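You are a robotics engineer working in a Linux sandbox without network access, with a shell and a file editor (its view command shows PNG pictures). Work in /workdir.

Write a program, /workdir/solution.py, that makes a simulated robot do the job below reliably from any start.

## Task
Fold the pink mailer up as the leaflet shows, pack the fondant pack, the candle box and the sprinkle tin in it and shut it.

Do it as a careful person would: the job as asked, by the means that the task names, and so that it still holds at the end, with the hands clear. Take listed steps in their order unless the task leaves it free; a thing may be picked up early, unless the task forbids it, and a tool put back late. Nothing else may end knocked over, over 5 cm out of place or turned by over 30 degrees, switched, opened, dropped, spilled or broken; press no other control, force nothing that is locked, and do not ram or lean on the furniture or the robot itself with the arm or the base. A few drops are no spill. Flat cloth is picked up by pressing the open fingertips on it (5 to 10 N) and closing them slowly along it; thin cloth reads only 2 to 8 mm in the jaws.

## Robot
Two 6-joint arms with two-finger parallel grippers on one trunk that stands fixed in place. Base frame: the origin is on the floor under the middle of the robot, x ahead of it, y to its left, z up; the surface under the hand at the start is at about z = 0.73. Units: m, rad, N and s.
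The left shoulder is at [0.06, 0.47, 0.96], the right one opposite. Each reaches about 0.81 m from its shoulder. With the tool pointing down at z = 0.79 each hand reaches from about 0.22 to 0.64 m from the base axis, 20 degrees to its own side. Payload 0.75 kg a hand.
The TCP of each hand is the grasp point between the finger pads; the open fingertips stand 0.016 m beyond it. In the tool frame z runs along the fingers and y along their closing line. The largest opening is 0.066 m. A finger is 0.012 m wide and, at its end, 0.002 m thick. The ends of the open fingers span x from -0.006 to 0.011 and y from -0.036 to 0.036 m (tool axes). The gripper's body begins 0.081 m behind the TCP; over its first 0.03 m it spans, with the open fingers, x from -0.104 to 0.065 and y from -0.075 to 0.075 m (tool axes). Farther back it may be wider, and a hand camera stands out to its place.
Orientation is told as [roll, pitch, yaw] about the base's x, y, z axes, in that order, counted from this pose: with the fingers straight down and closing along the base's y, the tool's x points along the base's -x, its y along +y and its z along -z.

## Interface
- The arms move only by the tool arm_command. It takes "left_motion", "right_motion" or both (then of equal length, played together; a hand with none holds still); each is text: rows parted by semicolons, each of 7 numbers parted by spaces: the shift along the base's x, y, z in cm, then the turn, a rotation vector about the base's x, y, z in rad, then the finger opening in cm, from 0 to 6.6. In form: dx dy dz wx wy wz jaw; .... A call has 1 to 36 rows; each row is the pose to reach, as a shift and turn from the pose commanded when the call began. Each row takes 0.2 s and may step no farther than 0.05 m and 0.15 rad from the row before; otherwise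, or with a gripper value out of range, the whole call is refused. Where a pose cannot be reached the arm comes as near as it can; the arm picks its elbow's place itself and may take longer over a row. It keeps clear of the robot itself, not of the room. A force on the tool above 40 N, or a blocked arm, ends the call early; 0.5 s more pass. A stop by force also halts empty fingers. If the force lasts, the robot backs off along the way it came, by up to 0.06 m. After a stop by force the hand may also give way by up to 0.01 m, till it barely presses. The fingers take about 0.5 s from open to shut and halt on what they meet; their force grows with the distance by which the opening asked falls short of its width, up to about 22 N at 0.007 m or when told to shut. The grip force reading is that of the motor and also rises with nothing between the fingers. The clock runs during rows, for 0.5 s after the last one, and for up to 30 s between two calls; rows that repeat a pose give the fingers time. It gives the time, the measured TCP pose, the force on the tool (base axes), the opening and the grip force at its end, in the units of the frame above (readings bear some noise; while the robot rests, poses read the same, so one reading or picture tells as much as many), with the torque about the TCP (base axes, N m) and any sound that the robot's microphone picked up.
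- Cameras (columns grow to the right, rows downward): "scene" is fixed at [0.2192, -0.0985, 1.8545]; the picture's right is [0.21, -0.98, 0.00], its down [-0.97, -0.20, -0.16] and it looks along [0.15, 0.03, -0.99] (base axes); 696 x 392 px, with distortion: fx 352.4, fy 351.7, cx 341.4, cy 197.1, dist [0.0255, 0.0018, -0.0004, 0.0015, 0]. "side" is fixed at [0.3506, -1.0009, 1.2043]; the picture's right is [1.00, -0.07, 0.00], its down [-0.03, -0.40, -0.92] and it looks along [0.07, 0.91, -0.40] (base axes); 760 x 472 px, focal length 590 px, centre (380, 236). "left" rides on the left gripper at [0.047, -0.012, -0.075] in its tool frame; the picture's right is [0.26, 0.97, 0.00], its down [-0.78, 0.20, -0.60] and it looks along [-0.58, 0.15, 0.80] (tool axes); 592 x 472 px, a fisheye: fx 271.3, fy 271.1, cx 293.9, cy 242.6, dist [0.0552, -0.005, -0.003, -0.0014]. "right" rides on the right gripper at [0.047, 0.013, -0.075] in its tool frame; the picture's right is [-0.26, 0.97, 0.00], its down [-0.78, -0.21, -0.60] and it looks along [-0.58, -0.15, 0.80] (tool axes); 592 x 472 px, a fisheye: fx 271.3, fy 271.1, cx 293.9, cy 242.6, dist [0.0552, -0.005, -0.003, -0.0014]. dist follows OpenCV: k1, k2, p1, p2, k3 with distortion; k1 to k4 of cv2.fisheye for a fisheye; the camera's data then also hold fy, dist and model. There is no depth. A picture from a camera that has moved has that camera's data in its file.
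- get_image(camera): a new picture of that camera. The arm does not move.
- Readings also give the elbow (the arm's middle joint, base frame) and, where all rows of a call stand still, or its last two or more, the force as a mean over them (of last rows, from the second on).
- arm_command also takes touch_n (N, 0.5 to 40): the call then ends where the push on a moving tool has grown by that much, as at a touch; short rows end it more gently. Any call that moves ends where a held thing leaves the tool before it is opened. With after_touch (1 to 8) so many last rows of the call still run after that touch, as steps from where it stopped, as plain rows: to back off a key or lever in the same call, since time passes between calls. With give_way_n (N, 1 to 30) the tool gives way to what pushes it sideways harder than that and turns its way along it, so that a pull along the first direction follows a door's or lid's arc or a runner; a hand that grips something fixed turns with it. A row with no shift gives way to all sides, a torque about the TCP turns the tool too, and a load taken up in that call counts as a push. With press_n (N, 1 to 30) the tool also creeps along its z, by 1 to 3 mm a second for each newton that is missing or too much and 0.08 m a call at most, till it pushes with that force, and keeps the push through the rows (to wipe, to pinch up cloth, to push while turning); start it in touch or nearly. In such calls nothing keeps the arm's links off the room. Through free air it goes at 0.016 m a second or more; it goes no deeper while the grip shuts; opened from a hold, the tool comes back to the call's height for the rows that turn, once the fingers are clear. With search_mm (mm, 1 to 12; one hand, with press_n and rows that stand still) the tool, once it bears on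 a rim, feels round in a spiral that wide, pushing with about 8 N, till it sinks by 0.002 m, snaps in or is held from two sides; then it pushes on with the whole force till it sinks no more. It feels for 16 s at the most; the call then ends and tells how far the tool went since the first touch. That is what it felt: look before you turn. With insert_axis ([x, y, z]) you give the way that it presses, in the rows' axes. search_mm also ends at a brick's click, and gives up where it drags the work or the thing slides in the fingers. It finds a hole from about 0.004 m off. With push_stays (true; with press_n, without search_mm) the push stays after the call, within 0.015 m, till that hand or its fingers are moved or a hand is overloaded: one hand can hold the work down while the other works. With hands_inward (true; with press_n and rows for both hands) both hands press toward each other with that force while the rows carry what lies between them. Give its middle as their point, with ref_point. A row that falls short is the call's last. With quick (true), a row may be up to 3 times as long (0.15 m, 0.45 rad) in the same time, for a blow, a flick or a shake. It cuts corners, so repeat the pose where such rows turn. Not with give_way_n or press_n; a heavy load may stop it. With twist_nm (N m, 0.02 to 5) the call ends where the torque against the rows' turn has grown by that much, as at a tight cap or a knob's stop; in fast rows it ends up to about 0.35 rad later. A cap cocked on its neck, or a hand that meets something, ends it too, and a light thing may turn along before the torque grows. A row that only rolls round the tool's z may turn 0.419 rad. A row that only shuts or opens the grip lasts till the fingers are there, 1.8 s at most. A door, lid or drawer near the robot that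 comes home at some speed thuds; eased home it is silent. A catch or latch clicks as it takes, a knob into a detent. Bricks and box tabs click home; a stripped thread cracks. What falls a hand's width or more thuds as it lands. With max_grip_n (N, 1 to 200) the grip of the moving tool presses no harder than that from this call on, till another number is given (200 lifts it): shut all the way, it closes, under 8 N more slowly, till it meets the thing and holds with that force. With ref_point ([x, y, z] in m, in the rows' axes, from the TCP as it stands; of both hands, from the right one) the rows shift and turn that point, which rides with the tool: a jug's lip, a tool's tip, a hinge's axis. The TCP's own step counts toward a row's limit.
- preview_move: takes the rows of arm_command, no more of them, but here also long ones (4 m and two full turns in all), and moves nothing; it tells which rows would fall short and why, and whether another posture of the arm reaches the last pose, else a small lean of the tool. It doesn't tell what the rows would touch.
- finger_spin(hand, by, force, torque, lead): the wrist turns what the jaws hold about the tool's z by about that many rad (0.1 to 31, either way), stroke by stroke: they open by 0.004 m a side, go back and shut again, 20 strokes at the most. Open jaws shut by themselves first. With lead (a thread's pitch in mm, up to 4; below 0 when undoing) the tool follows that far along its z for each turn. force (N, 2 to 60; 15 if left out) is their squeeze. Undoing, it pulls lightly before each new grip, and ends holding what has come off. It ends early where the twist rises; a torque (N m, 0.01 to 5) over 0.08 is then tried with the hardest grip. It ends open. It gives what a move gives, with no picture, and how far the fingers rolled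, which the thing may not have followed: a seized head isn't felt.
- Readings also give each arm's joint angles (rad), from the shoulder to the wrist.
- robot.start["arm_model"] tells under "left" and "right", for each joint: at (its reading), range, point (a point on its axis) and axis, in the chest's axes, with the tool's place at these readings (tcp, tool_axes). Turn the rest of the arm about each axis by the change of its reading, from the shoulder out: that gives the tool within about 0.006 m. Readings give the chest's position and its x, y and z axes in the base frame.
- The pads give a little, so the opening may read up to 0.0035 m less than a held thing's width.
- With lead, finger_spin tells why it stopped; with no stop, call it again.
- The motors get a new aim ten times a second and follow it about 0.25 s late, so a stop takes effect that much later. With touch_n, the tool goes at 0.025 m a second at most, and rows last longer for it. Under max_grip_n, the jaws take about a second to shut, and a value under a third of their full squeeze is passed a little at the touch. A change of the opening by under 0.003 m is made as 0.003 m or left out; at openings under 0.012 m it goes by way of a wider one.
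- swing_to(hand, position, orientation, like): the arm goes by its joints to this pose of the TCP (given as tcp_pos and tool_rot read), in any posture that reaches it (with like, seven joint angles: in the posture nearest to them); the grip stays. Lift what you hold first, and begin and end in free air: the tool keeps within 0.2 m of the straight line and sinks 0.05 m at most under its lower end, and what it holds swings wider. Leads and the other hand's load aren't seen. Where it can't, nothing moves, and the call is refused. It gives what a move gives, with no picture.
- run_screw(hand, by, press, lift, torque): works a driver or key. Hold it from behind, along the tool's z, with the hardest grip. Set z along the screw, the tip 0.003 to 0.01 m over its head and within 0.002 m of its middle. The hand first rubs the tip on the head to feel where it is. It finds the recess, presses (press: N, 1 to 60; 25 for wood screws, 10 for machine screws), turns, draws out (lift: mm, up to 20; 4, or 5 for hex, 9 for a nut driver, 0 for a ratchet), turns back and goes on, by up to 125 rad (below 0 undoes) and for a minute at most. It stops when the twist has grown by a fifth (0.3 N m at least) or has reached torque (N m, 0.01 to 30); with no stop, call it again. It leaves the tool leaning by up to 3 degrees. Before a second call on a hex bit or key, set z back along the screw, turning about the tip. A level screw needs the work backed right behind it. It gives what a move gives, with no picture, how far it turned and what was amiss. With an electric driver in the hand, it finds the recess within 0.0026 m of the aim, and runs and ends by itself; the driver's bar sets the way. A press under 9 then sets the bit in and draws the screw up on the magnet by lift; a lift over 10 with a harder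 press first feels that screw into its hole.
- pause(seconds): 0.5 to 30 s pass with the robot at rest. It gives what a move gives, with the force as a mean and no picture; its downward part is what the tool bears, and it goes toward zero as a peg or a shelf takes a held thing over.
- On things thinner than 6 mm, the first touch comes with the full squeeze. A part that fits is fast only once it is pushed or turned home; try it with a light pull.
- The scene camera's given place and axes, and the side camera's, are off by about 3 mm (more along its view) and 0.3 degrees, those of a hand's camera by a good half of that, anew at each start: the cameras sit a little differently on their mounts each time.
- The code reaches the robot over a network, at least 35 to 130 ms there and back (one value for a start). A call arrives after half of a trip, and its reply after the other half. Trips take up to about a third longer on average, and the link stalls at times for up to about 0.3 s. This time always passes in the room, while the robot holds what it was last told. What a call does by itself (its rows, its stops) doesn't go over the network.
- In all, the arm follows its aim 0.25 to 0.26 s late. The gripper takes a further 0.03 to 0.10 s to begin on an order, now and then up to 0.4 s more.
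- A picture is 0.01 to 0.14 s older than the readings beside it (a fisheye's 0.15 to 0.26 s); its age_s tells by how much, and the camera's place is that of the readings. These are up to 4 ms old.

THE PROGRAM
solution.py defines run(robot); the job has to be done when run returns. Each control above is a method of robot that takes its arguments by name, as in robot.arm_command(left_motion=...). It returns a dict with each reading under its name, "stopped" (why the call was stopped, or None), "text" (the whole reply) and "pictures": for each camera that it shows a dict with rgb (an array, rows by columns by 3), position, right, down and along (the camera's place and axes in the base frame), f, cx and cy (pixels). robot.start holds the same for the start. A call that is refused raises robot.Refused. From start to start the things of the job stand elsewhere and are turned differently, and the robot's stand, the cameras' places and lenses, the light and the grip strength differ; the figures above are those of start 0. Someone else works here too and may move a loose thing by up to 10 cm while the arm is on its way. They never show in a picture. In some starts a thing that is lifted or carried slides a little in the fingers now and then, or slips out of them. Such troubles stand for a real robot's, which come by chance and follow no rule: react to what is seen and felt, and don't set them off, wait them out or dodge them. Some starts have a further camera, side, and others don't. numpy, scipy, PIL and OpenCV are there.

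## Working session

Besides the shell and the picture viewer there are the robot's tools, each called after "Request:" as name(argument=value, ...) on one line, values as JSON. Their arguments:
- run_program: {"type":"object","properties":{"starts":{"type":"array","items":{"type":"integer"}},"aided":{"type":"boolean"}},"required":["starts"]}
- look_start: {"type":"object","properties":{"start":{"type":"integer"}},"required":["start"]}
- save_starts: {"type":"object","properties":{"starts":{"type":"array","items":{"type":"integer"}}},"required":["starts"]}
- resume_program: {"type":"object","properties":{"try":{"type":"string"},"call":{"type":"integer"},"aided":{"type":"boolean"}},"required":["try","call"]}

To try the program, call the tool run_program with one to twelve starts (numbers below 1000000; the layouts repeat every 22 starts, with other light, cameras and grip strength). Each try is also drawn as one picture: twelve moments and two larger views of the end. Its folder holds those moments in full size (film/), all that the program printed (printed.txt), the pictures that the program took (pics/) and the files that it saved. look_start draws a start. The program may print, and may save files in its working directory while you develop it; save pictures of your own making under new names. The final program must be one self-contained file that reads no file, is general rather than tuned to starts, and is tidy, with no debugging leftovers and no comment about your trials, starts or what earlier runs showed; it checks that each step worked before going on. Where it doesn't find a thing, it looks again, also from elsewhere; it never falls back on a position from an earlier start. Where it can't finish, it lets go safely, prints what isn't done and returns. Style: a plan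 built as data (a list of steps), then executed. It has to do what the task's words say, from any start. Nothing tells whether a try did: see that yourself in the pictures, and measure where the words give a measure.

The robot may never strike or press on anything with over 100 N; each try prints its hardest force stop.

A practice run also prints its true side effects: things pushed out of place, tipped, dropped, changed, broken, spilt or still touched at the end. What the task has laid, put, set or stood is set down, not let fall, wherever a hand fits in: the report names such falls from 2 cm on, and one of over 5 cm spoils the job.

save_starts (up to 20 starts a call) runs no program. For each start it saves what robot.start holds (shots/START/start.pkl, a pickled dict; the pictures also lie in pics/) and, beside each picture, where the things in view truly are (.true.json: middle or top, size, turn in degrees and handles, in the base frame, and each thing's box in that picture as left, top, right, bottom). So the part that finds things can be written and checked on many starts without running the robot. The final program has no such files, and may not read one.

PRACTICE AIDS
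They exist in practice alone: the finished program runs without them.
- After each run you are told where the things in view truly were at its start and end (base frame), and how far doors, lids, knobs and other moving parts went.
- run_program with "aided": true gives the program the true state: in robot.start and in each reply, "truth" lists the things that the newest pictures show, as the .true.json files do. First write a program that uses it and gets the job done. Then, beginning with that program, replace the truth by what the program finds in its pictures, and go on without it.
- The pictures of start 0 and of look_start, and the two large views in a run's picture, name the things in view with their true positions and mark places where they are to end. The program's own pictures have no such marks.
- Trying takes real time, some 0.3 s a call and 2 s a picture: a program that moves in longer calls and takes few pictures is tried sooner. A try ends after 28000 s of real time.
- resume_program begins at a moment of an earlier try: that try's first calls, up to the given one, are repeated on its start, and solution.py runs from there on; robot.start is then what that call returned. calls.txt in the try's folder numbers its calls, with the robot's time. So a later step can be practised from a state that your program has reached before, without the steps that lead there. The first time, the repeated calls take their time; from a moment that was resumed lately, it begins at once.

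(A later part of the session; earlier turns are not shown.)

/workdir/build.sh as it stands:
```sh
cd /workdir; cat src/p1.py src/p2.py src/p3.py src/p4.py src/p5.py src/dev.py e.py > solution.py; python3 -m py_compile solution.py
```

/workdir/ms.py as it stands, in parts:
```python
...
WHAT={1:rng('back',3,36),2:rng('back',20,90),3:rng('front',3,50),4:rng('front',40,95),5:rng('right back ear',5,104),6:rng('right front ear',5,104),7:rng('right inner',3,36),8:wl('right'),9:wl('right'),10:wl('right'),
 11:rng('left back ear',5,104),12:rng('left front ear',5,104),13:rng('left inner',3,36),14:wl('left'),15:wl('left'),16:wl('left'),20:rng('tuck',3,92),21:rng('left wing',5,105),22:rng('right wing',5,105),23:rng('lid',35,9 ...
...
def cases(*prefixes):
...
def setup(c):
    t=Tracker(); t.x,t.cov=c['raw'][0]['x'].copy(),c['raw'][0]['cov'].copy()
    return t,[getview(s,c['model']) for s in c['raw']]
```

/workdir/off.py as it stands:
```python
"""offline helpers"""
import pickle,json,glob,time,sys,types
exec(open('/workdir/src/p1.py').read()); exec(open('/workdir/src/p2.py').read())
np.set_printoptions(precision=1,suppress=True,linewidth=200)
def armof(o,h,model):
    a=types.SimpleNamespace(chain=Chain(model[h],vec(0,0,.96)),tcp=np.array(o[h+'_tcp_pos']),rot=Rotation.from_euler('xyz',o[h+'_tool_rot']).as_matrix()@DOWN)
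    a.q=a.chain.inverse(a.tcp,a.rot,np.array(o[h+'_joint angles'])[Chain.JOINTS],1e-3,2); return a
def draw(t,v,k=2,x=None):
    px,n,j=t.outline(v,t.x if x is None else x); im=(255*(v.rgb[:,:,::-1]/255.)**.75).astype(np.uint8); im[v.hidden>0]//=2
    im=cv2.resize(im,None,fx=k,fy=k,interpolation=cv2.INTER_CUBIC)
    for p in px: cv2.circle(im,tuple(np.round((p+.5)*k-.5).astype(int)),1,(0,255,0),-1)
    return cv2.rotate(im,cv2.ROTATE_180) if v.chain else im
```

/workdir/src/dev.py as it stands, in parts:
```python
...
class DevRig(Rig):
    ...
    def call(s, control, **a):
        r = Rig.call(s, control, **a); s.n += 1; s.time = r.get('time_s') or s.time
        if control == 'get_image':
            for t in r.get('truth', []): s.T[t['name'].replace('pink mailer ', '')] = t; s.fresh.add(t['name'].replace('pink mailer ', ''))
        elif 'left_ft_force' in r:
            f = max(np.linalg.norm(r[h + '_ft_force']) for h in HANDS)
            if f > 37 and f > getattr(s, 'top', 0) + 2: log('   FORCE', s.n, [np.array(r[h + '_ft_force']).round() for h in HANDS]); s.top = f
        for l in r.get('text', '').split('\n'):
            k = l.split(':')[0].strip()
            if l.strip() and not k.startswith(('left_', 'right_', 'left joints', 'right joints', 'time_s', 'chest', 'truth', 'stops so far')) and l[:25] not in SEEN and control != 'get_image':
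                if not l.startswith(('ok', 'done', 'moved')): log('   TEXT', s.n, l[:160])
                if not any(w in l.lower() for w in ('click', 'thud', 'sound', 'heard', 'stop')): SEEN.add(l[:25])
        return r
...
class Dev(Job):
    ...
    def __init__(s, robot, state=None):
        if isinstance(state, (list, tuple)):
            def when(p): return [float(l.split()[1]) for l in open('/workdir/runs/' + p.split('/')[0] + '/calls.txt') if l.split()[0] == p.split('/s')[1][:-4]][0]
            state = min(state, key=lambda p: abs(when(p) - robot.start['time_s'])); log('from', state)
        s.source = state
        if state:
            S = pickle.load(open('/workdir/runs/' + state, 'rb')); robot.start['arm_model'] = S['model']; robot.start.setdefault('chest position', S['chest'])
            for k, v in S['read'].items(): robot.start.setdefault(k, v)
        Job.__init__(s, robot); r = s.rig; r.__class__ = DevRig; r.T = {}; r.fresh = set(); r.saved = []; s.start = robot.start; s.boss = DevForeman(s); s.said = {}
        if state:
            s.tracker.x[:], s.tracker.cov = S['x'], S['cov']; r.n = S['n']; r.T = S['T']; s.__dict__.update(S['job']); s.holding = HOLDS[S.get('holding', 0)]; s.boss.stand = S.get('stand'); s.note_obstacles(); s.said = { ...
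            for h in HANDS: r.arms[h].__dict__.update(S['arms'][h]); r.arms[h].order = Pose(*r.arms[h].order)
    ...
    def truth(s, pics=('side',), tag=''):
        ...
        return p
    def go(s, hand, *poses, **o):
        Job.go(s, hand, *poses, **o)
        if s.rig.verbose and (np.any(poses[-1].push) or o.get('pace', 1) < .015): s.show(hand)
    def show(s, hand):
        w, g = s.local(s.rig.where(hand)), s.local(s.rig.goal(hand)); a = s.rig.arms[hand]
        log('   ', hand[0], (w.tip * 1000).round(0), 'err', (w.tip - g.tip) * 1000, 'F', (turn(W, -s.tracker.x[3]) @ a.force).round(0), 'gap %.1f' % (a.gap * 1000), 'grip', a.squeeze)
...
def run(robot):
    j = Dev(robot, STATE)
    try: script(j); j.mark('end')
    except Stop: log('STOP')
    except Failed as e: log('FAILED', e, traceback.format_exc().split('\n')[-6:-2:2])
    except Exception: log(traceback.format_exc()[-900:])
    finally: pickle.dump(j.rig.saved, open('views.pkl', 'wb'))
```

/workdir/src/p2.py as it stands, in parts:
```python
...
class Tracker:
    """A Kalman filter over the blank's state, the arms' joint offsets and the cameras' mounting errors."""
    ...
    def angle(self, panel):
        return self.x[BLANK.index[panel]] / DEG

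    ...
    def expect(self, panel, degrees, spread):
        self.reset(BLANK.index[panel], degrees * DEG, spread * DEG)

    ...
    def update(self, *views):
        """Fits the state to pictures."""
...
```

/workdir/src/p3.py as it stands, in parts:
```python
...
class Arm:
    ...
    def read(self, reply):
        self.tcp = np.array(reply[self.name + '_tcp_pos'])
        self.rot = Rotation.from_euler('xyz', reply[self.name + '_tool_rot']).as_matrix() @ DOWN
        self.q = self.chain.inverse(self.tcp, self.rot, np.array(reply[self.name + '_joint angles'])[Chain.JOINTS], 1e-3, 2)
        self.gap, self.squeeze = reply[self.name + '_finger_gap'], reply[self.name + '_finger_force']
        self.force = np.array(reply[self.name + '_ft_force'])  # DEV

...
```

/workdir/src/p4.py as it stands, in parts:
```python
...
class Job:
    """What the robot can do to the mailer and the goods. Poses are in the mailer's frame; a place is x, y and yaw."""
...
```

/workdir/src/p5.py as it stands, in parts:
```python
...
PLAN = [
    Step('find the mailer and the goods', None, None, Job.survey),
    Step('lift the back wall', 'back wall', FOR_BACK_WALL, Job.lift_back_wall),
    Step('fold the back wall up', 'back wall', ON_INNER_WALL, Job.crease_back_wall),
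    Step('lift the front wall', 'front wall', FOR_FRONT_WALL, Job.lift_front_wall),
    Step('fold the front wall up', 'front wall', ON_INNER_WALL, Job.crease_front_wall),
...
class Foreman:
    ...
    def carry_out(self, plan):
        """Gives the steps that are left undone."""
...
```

View /workdir/v/a.png

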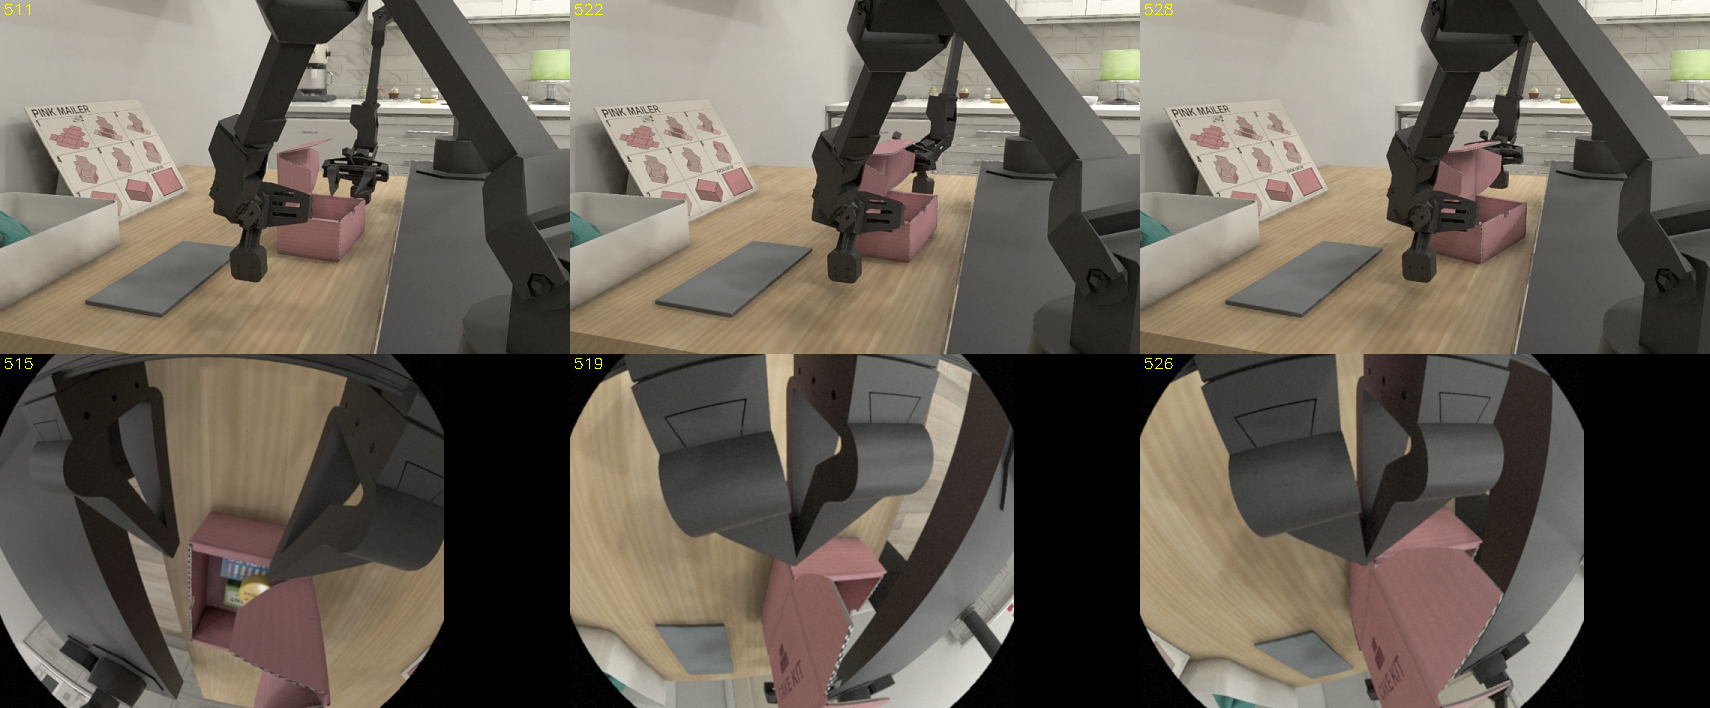

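```bash
cd /workdir && python3 pk.py 054_start6 3 2.4 511:330,110,560,360 522 528 && cp v/a.png v/b.png; R=054_start6 PRE=1 K=1 python3 ov.py 515 519; ls runs/054_start6/film; sed -n 512,527p runs/054_start6/calls.txt | tr '\n' ';'
```

```text
00_0s.png
01_52s.png
02_156s.png
03_257s.png
04_496s.png
05_762s.png
06_1045s.png
07_1140s.png
08_1226s.png
09_1281s.png
10_1346s.png
11_1351s.png
512 1088.8 s arm_command;513 1095.1 s arm_command;514 1096.5 s arm_command;515 1096.7 s get_image;516 1098.1 s arm_command;517 1100.5 s arm_command;518 1105.6 s arm_command;519 1105.7 s get_image;520 1112.3 s arm_command;521 1120.9 s pause;522 1121.0 s get_image;523 1123.9 s arm_command;524 1125.5 s arm_command;525 1125.6 s get_image;526 1125.8 s get_image;527 1125.9 s get_image;
```

View /workdir/v/b.png

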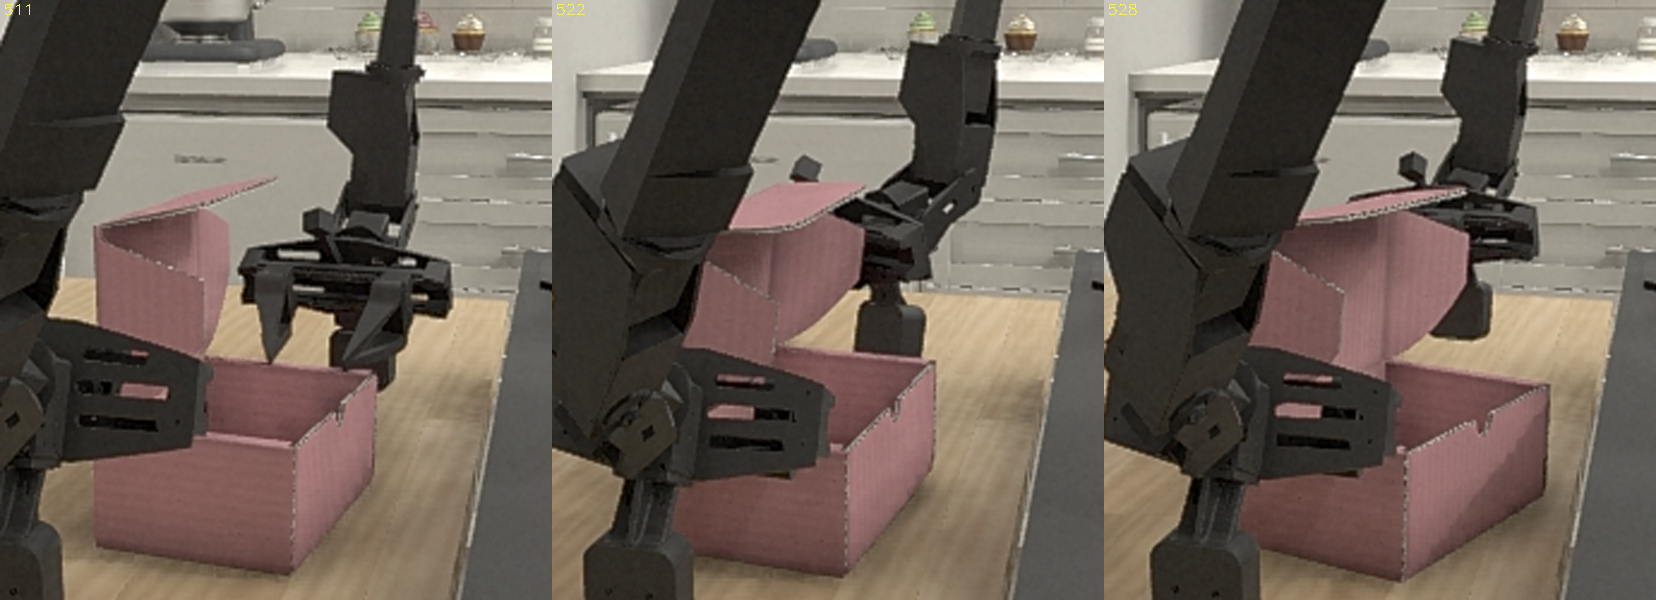

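View /workdir/v/a.png

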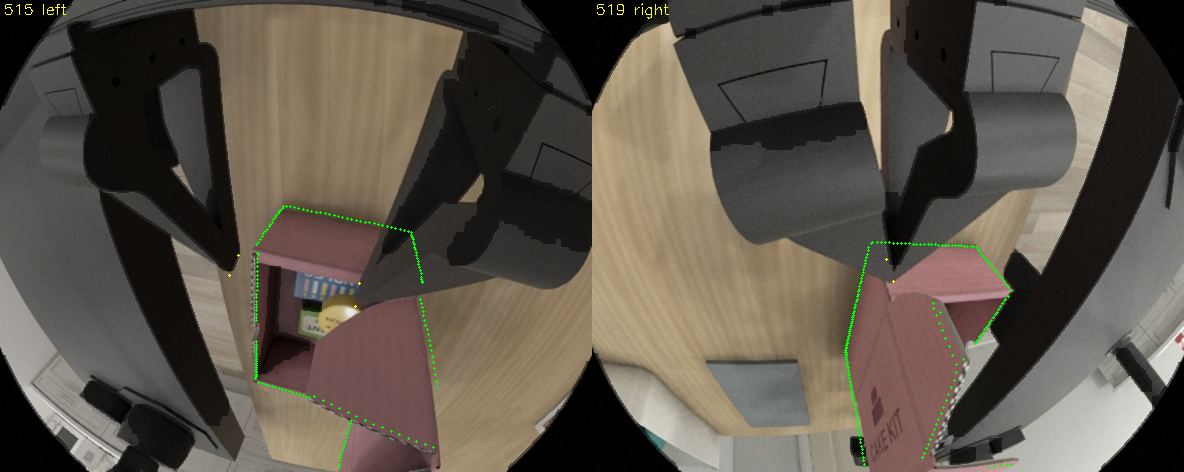

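```bash
cd /workdir && python3 - <<'E'
def sub(f,a,b,n=1):
    s=open(f).read(); assert s.count(a)>=1,(f,a); assert n!=1 or s.count(a)==1,(f,a,s.count(a)); open(f,'w').write(s.replace(a,b))
D='src/dev.py'
sub(D,"        elif 'left_ft_force' in r:\n","        elif 'left_ft_force' in r:\n            s.trace.append(dict(n=s.n, control=control, time=s.time, x=s.tracker.x.copy(), **{h: dict(q=a.q, aim=a.aim, push=a.push, force=a.force, gap=a.gap, grip=a.squeeze) for h, a in s.arms.items()}))\n")
sub(D,"r.saved = [];","r.saved = []; r.trace = [];")
sub(D,"pickle.dump(j.rig.saved, open('views.pkl', 'wb'))","pickle.dump(j.rig.saved, open('views.pkl', 'wb')); pickle.dump(j.rig.trace, open('trace.pkl', 'wb'))")
sub(D,"    def go(s, hand, *poses, **o):\n","""    split = 0
    def go(s, hand, *poses, **o):
        if s.split and len(poses) > s.split:
            for k in range(0, len(poses), s.split): Job.go(s, hand, *poses[k:k + s.split], **o); s.show(hand); s.truth(('side', 'scene', hand), '@part')
            return
""")
E
cat > e.py <<'E'
STATE = '052_start6/s500.pkl'
def script(j):
    j.boss.most = 0
    j.boss.carry_out(PLAN[21:22]); j.split = 2; j.boss.carry_out(PLAN[22:23])
E
sh build.sh
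```

```text
(no output)
```

Request:
resume_program(try="052_start6", call=500, aided=true)

```text
start 6: the program ran to its end; ended at 1143 s after 74 calls; force stops 0; side effects: none; picture: runs/055_start6/film.png
truly, at the start (base frame, m): pink mailer middle [0.339, -0.312, 0.731], turned -89.0 degrees; fondant pack middle [0.538, 0.056, 0.746], turned 172.0 degrees; pink mailer inside top [0.343, -0.312, 0.733], turned -89.0 degrees; candle box middle [0.534, -0.034, 0.746], turned -179.0 degrees; sprinkle tin middle [0.542, 0.146, 0.746], turned 177.0 degrees; pink mailer back wall middle [0.435, -0.311, 0.731], turned to -0.0 degrees (shut 90.0, open 0.0); pink mailer right back ear middle [0.435, -0.427, 0.731], turned to 0.0 degrees (shut 90.0, open 0.0); pink mailer right outer wall middle [0.342, -0.442, 0.731], turned to -0.0 degrees (shut 90.0, open 0.0); pink mailer lid middle [0.529, -0.309, 0.731], turned to -0.0 degrees (shut 90.0, open 0.0); pink mailer left inner wall middle [0.336, -0.103, 0.731], turned to 0.0 degrees (shut 90.0, open 0.0); pink mailer right lid wing middle [0.53, -0.418, 0.731], turned to 0.0 degrees (shut 90.0, open 0.0); pink mailer left back ear middle [0.431, -0.194, 0.731], turned to 0.0 degrees (shut 90.0, open 0.0); pink mailer right wall top middle [0.342, -0.482, 0.731], turned to 0.0 degrees (shut 90.0, open 0.0); pink mailer front wall middle [0.244, -0.314, 0.731], turned to 0.0 degrees (shut 90.0, open 0.0); pink mailer left wall top middle [0.336, -0.142, 0.731], turned to 0.0 degrees (shut 90.0, open 0.0); pink mailer left outer wall middle [0.337, -0.182, 0.731], turned to -0.0 degrees (shut 90.0, open 0.0)
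truly, at the end (base frame, m): pink mailer middle [0.302, -0.173, 0.731], turned -110.0 degrees; fondant pack middle [0.299, -0.205, 0.741], turned 159.0 degrees; pink mailer inside top [0.306, -0.174, 0.733], turned -110.0 degrees; candle box middle [0.317, -0.147, 0.741], turned 160.0 degrees; sprinkle tin middle [0.318, -0.178, 0.758], turned 153.0 degrees; pink mailer right lid wing middle [0.306, -0.286, 0.861], turned to 29.9 degrees (shut 90.0, open 0.0); pink mailer left lid wing middle [0.356, -0.106, 0.861], turned to 92.4 degrees (shut 90.0, open 0.0); pink mailer left wall top middle [0.332, -0.088, 0.805], turned to 80.8 degrees (shut 90.0, open 0.0); pink mailer right wall top middle [0.272, -0.258, 0.804], turned to 94.1 degrees (shut 90.0, open 0.0); pink mailer left outer wall middle [0.333, -0.084, 0.768], turned to 89.7 degrees (shut 90.0, open 0.0); pink mailer left inner wall middle [0.331, -0.091, 0.77], turned to 98.6 degrees (shut 90.0, open 0.0); pink mailer right outer wall middle [0.271, -0.261, 0.768], turned to 89.7 degrees (shut 90.0, open 0.0); pink mailer right inner wall middle [0.273, -0.254, 0.768], turned to 85.3 degrees (shut 90.0, open 0.0); pink mailer lid middle [0.354, -0.191, 0.862], turned to 1.5 degrees (shut 90.0, open 0.0); pink mailer right front ear middle [0.241, -0.246, 0.767], turned to 89.5 degrees (shut 90.0, open 0.0); pink mailer tuck flap middle [0.321, -0.179, 0.924], turned to 78.6 degrees (shut 90.0, open 0.0)
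truly, parts that move: pink mailer back wall turns from 90 (shut) to 0 (open) degrees: -0 at the start, -0 to 91.1 on the way, 90.9 at the end; pink mailer right back ear turns from 90 (shut) to 0 (open) degrees: 0 at the start, 0 to 89.5 on the way, 89.5 at the end; pink mailer right outer wall turns from 90 (shut) to 0 (open) degrees: -0 at the start, -0 to 89.7 on the way, 89.7 at the end; pink mailer lid turns from 90 (shut) to 0 (open) degrees: -0 at the start, -3.2 to 10 on the way, 1.5 at the end; pink mailer left inner wall turns from 90 (shut) to 0 (open) degrees: 0 at the start, 0 to 98.7 on the way, 98.6 at the end; pink mailer right lid wing turns from 90 (shut) to 0 (open) degrees: 0 at the start, 0 to 54.1 on the way, 29.9 at the end; pink mailer left back ear turns from 90 (shut) to 0 (open) degrees: 0 at the start, 0 to 90.1 on the way, 90.1 at the end; pink mailer right wall top turns from 90 (shut) to 0 (open) degrees: 0 at the start, 0 to 94.9 on the way, 94.1 at the end
```

```bash
cd /workdir; cut -c1-150 runs/055*/log.txt; python3 pk.py 055 510 580
```

```text
== s500 t=0 21 fold the left wing
   TRUE@wait (0.332 -0.174 -7) tuck=79 lbe=90 lw=156 lo=90 lt=81 li=99 ro=90 rt=95 ri=85
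   measure@510   lw 92/93
   TRUE front=89 lw=93 rfe=90
== s512 t=1088 22 fold the right wing
    l [-14.  88.  82.] err [ 3.6 -0.8  3.4] F [ 1.  1. 21.] gap 49.6 grip 0.1
   TRUE@part back=89 lfe=90
    l [-14.  88.  82.] err [ 3.9 -0.5  3.3] F [ 0.  3. 21.] gap 49.6 grip 0.0
    r [  63. -127.  114.] err [-2.   0.2 -2.5] F [ 8. -1. -7.] gap 0.0 grip 25.5
    r [  39. -122.  113.] err [-0.2  1.1 -2.3] F [ 9. -2. -0.] gap 0.0 grip 25.7
   TRUE@part lid=6 rw=21
    r [  25. -110.  114.] err [ 1.2 -0.2 -2.1] F [ 8. -4. -7.] gap 0.0 grip 26.2
   TRUE@part (0.316 -0.180 -15) rw=13 cand IN[ 8. 29. 11.] yaw 180 tilt 0 fond IN[ 10. -30.  12.] yaw 180 tilt 0 spri IN[19.  1. 28.] yaw 173 tilt 0
    r [ 22. -94. 116.] err [ 5.9 -3.7 -2. ] F [ 7. -5. -5.] gap 0.0 grip 25.9
   TRUE@part (0.311 -0.182 -18) rw=19 cand IN[ 6. 30. 12.] yaw 179 tilt 0 fond IN[  9. -31.  12.] yaw 179 tilt 0 spri IN[17.  1. 29.] yaw 173 tilt 0
    r [ 32. -78. 121.] err [ 13.2 -10.3   1.6] F [  7. -12.  -2.] gap 0.0 grip 26.0
   TRUE@part (0.311 -0.181 -18 tilt 2) lid=10 rw=29 fond IN[ 10. -30.  15.] yaw 180 tilt 2
    r [ 57. -69. 124.] err [ 24.4 -19.8   4.2] F [  3. -16.   4.] gap 0.0 grip 25.6
   TRUE@part (0.323 -0.175 -11 tilt 3) rw=48 cand IN[ 6. 30. 15.] yaw 179 tilt 3 fond IN[  9. -31.  17.] yaw 179 tilt 3 spri IN[18.  2. 33.] yaw 173 t
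    r [ 68. -64. 123.] err [ 26.3 -21.5   4.5] F [ -0. -17.   6.] gap 0.0 grip 25.9
   TRUE@part (0.328 -0.173 -8 tilt 3) rw=54 cand IN[ 6. 30. 14.] yaw 179 tilt 3 fond IN[  8. -30.  17.] yaw 179 tilt 3 spri IN[18.  3. 33.] yaw 173 ti
    r [ 46. -68. 120.] err [ 22.2 -13.7   2.9] F [ 7. -6.  0.] gap 0.0 grip 25.0
   TRUE@part (0.314 -0.170 -14 tilt 2) rw=44 cand IN[ 6. 29. 13.] yaw 180 tilt 2 fond IN[  9. -32.  15.] yaw 179 tilt 2 spri IN[17.  1. 31.] yaw 173 t
    r [ 19. -79. 119.] err [ 4.1 -0.5  0.9] F [-3.  0.  5.] gap 0.0 grip 25.5
   TRUE@part (0.302 -0.172 -20) lid=5 rw=30 cand IN[ 6. 29. 11.] yaw 180 tilt 0 fond IN[  8. -32.  11.] yaw 179 tilt 0 spri IN[17. -0. 28.] yaw 173 ti
    r [  21. -102.  118.] err [0.8 1.6 0.4] F [-5.  0.  5.] gap 0.0 grip 25.9
   measure@572  [26.8 -3.9 14.2] rw 94/30
== s574 t=1143 end
510sc 511si 515le 518si 519sc 520le 522si 523sc 524le 526ri 528si 529sc 530ri 532si 533sc 534ri 536si 537sc 538ri 540si 541sc 542ri 544si 545sc 546ri 548si 549sc 550ri 552si 553sc 554ri 556si 558si 559sc 560ri 562si 563sc 564ri 566si 567sc 568ri 570le 571ri 572sc 573si
```

```bash
cd /workdir && python3 - <<'E'
import pickle,numpy as np
np.set_printoptions(precision=0,suppress=True,linewidth=200)
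T=pickle.load(open('runs/055_start6/trace.pkl','rb'))
for t in T[:16]:
    print(t['n'],t['control'][:5],*[(h[0],(t[h]['q']-t[h]['aim'])*1000,t[h]['push'].round()) for h in ('left','right') if np.any(t[h]['push'])])
E
```

```text
501 arm_c ('r', array([  9.,   6., -13.,   8.,  13.,  -3.]), array([  0.,   0., -16.]))
503 arm_c ('l', array([-8., -1., -1., -8.,  1.,  8.]), array([ 2., -1., -0.])) ('r', array([  9.,   6., -13.,   7.,  14.,  -3.]), array([  0.,   0., -16.]))
504 pause ('l', array([-7.,  2., -5., -3., -0.,  3.]), array([ 2., -1., -0.])) ('r', array([  9.,   6., -13.,   7.,  13.,  -3.]), array([  0.,   0., -16.]))
506 arm_c ('r', array([  9.,   6., -13.,   7.,  14.,  -3.]), array([  0.,   0., -16.]))
507 arm_c ('r', array([  9.,   6., -13.,   7.,  14.,  -3.]), array([  0.,   0., -16.]))
512 arm_c
513 arm_c
514 arm_c
516 arm_c
517 arm_c ('l', array([-5.,  3., -8., 11., 10., -1.]), array([  0.,   0., -16.]))
521 arm_c ('l', array([-6.,  3., -8., 10., 11.,  1.]), array([  0.,   0., -16.]))
525 arm_c ('l', array([-6.,  3., -6., 13., 10., -1.]), array([  0.,   0., -16.]))
527 arm_c ('l', array([-6.,  3., -6., 13., 10., -1.]), array([  0.,   0., -16.])) ('r', array([ 2.,  5.,  0., -6., -1., -4.]), array([-2.,  0.,  0.]))
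531 arm_c ('l', array([-6.,  2., -6., 14., 10., -2.]), array([  0.,   0., -16.])) ('r', array([ 3.,  9., -2.,  4., -1., -5.]), array([-2.,  1., -0.]))
535 arm_c ('l', array([-6.,  7., -7., 11., 10., 16.]), array([  0.,   0., -16.])) ('r', array([ 0.,  6., -6., -2., -4.,  3.]), array([-1.,  2., -0.]))
539 arm_c ('l', array([-5.,  7., -6., 15., 10., 14.]), array([  0.,   0., -16.])) ('r', array([-16.,  10., -12.,  -4.,  -1.,  -4.]), array([0., 2., 0.]))
```

```bash
cd /workdir && cat > t6.py <<'E'
from ms import *
R=pickle.load(open('t4.pkl','rb'))
r=[]
for run,n,k,T,out in R:
    b=max(out,key=lambda o:sum(o[3])-o[2]); r.append((round(b[2]/b[1],2),k))
print(sorted(r)[-14:])
for c in cases('054'):
    if c['n'] in (510,527,547,550,635,658):
        panels,states=WHAT[c['step']]; t0,V_=setup(c); out=[]
        for st in states:
            t=Tracker(); t.x,t.cov=t0.x.copy(),t0.cov.copy()
            for p,a in zip(panels,st): t.expect(p,a,6)
            f=t.update(*V_); out.append('%.0f:%d/%d/%d'%(t.angle(panels[0]),sum(map(t.explained,V_)),f.hits,f.misses))
        print(c['n'],panels,truth(c,panels[0]),*out)
E
python3 t6.py
```

```text
[(np.float64(0.11), 3), (np.float64(0.12), 13), (np.float64(0.13), 1), (np.float64(0.13), 3), (np.float64(0.13), 14), (np.float64(0.13), 21), (np.float64(0.15), 1), (np.float64(0.15), 11), (np.float64(0.15), 11), (np.float64(0.15), 12), (np.float64(0.15), 21), (np.float64(0.16), 1), (np.float64(0.16), 9), (np.float64(0.17), 15)]
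510 ['left wing'] 93.0 13:300/282/143 16:301/264/155 29:297/287/121 36:302/289/114 53:303/300/69 67:327/329/48 70:330/326/46 83:336/280/40 91:344/273/46 98:343/276/43
527 ['right wing'] 28.2 5:62/25/334 20:65/31/356 27:63/22/352 38:37/20/359 44:32/21/367 61:64/35/267 69:65/40/251 81:64/33/257 93:60/25/254 104:57/24/260
547 ['lid'] 1.6 37:155/193/91 42:150/204/116 57:152/193/131 68:152/190/135 77:151/192/136 95:148/176/113
550 ['lid'] 1.6 37:152/194/90 43:150/205/120 57:150/195/132 68:148/195/136 78:148/196/137 93:153/191/113
635 ['lid'] 30.3 36:127/206/78 40:128/225/87 57:117/204/114 68:115/205/132 79:114/204/144 92:124/233/76
658 ['lid'] 60.7 34:209/125/138 43:274/188/122 58:213/178/124 59:218/182/127 81:237/154/235 89:246/190/153
```

```bash
cd /workdir && ls && wc -l src/* && cat build.sh && cat e.py
```

```text
__pycache__
an1.py
an2.py
an3.py
build.sh
build0.sh
build1.sh
c1.py
c2.py
c3.py
c4.py
c5.py
camlib.py
chk.py
crop.py
e.py
feas.py
film.py
fit0.py
g1.py
g2.py
kin.py
last.sh
lay.py
lib0.py
lib1.py
lib2.py
log.txt
mock.py
model.py
mont.py
ms.py
o2.py
o3.py
o4.py
o_b.txt
o_f.txt
o_q1.txt
o_q2.txt
off.py
opt.py
opt_ear.py
ov.py
pics
pk.py
rec.pkl
runs
shots
sm.py
solution.py
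src
src_ctx6
src_ctx8
start0
t1.py
t2.py
t3.py
t4.pkl
t4.py
t5.py
t6.py
top.py
v
   124 src/dev.py
   235 src/p1.py
   283 src/p2.py
   260 src/p3.py
   744 src/p4.py
   370 src/p4_old1.txt
   146 src/p5.py
  2162 total
cd /workdir; cat src/p1.py src/p2.py src/p3.py src/p4.py src/p5.py src/dev.py e.py > solution.py; python3 -m py_compile solution.py
STATE = '052_start6/s500.pkl'
def script(j):
    j.boss.most = 0
    j.boss.carry_out(PLAN[21:22]); j.split = 2; j.boss.carry_out(PLAN[22:23])
```

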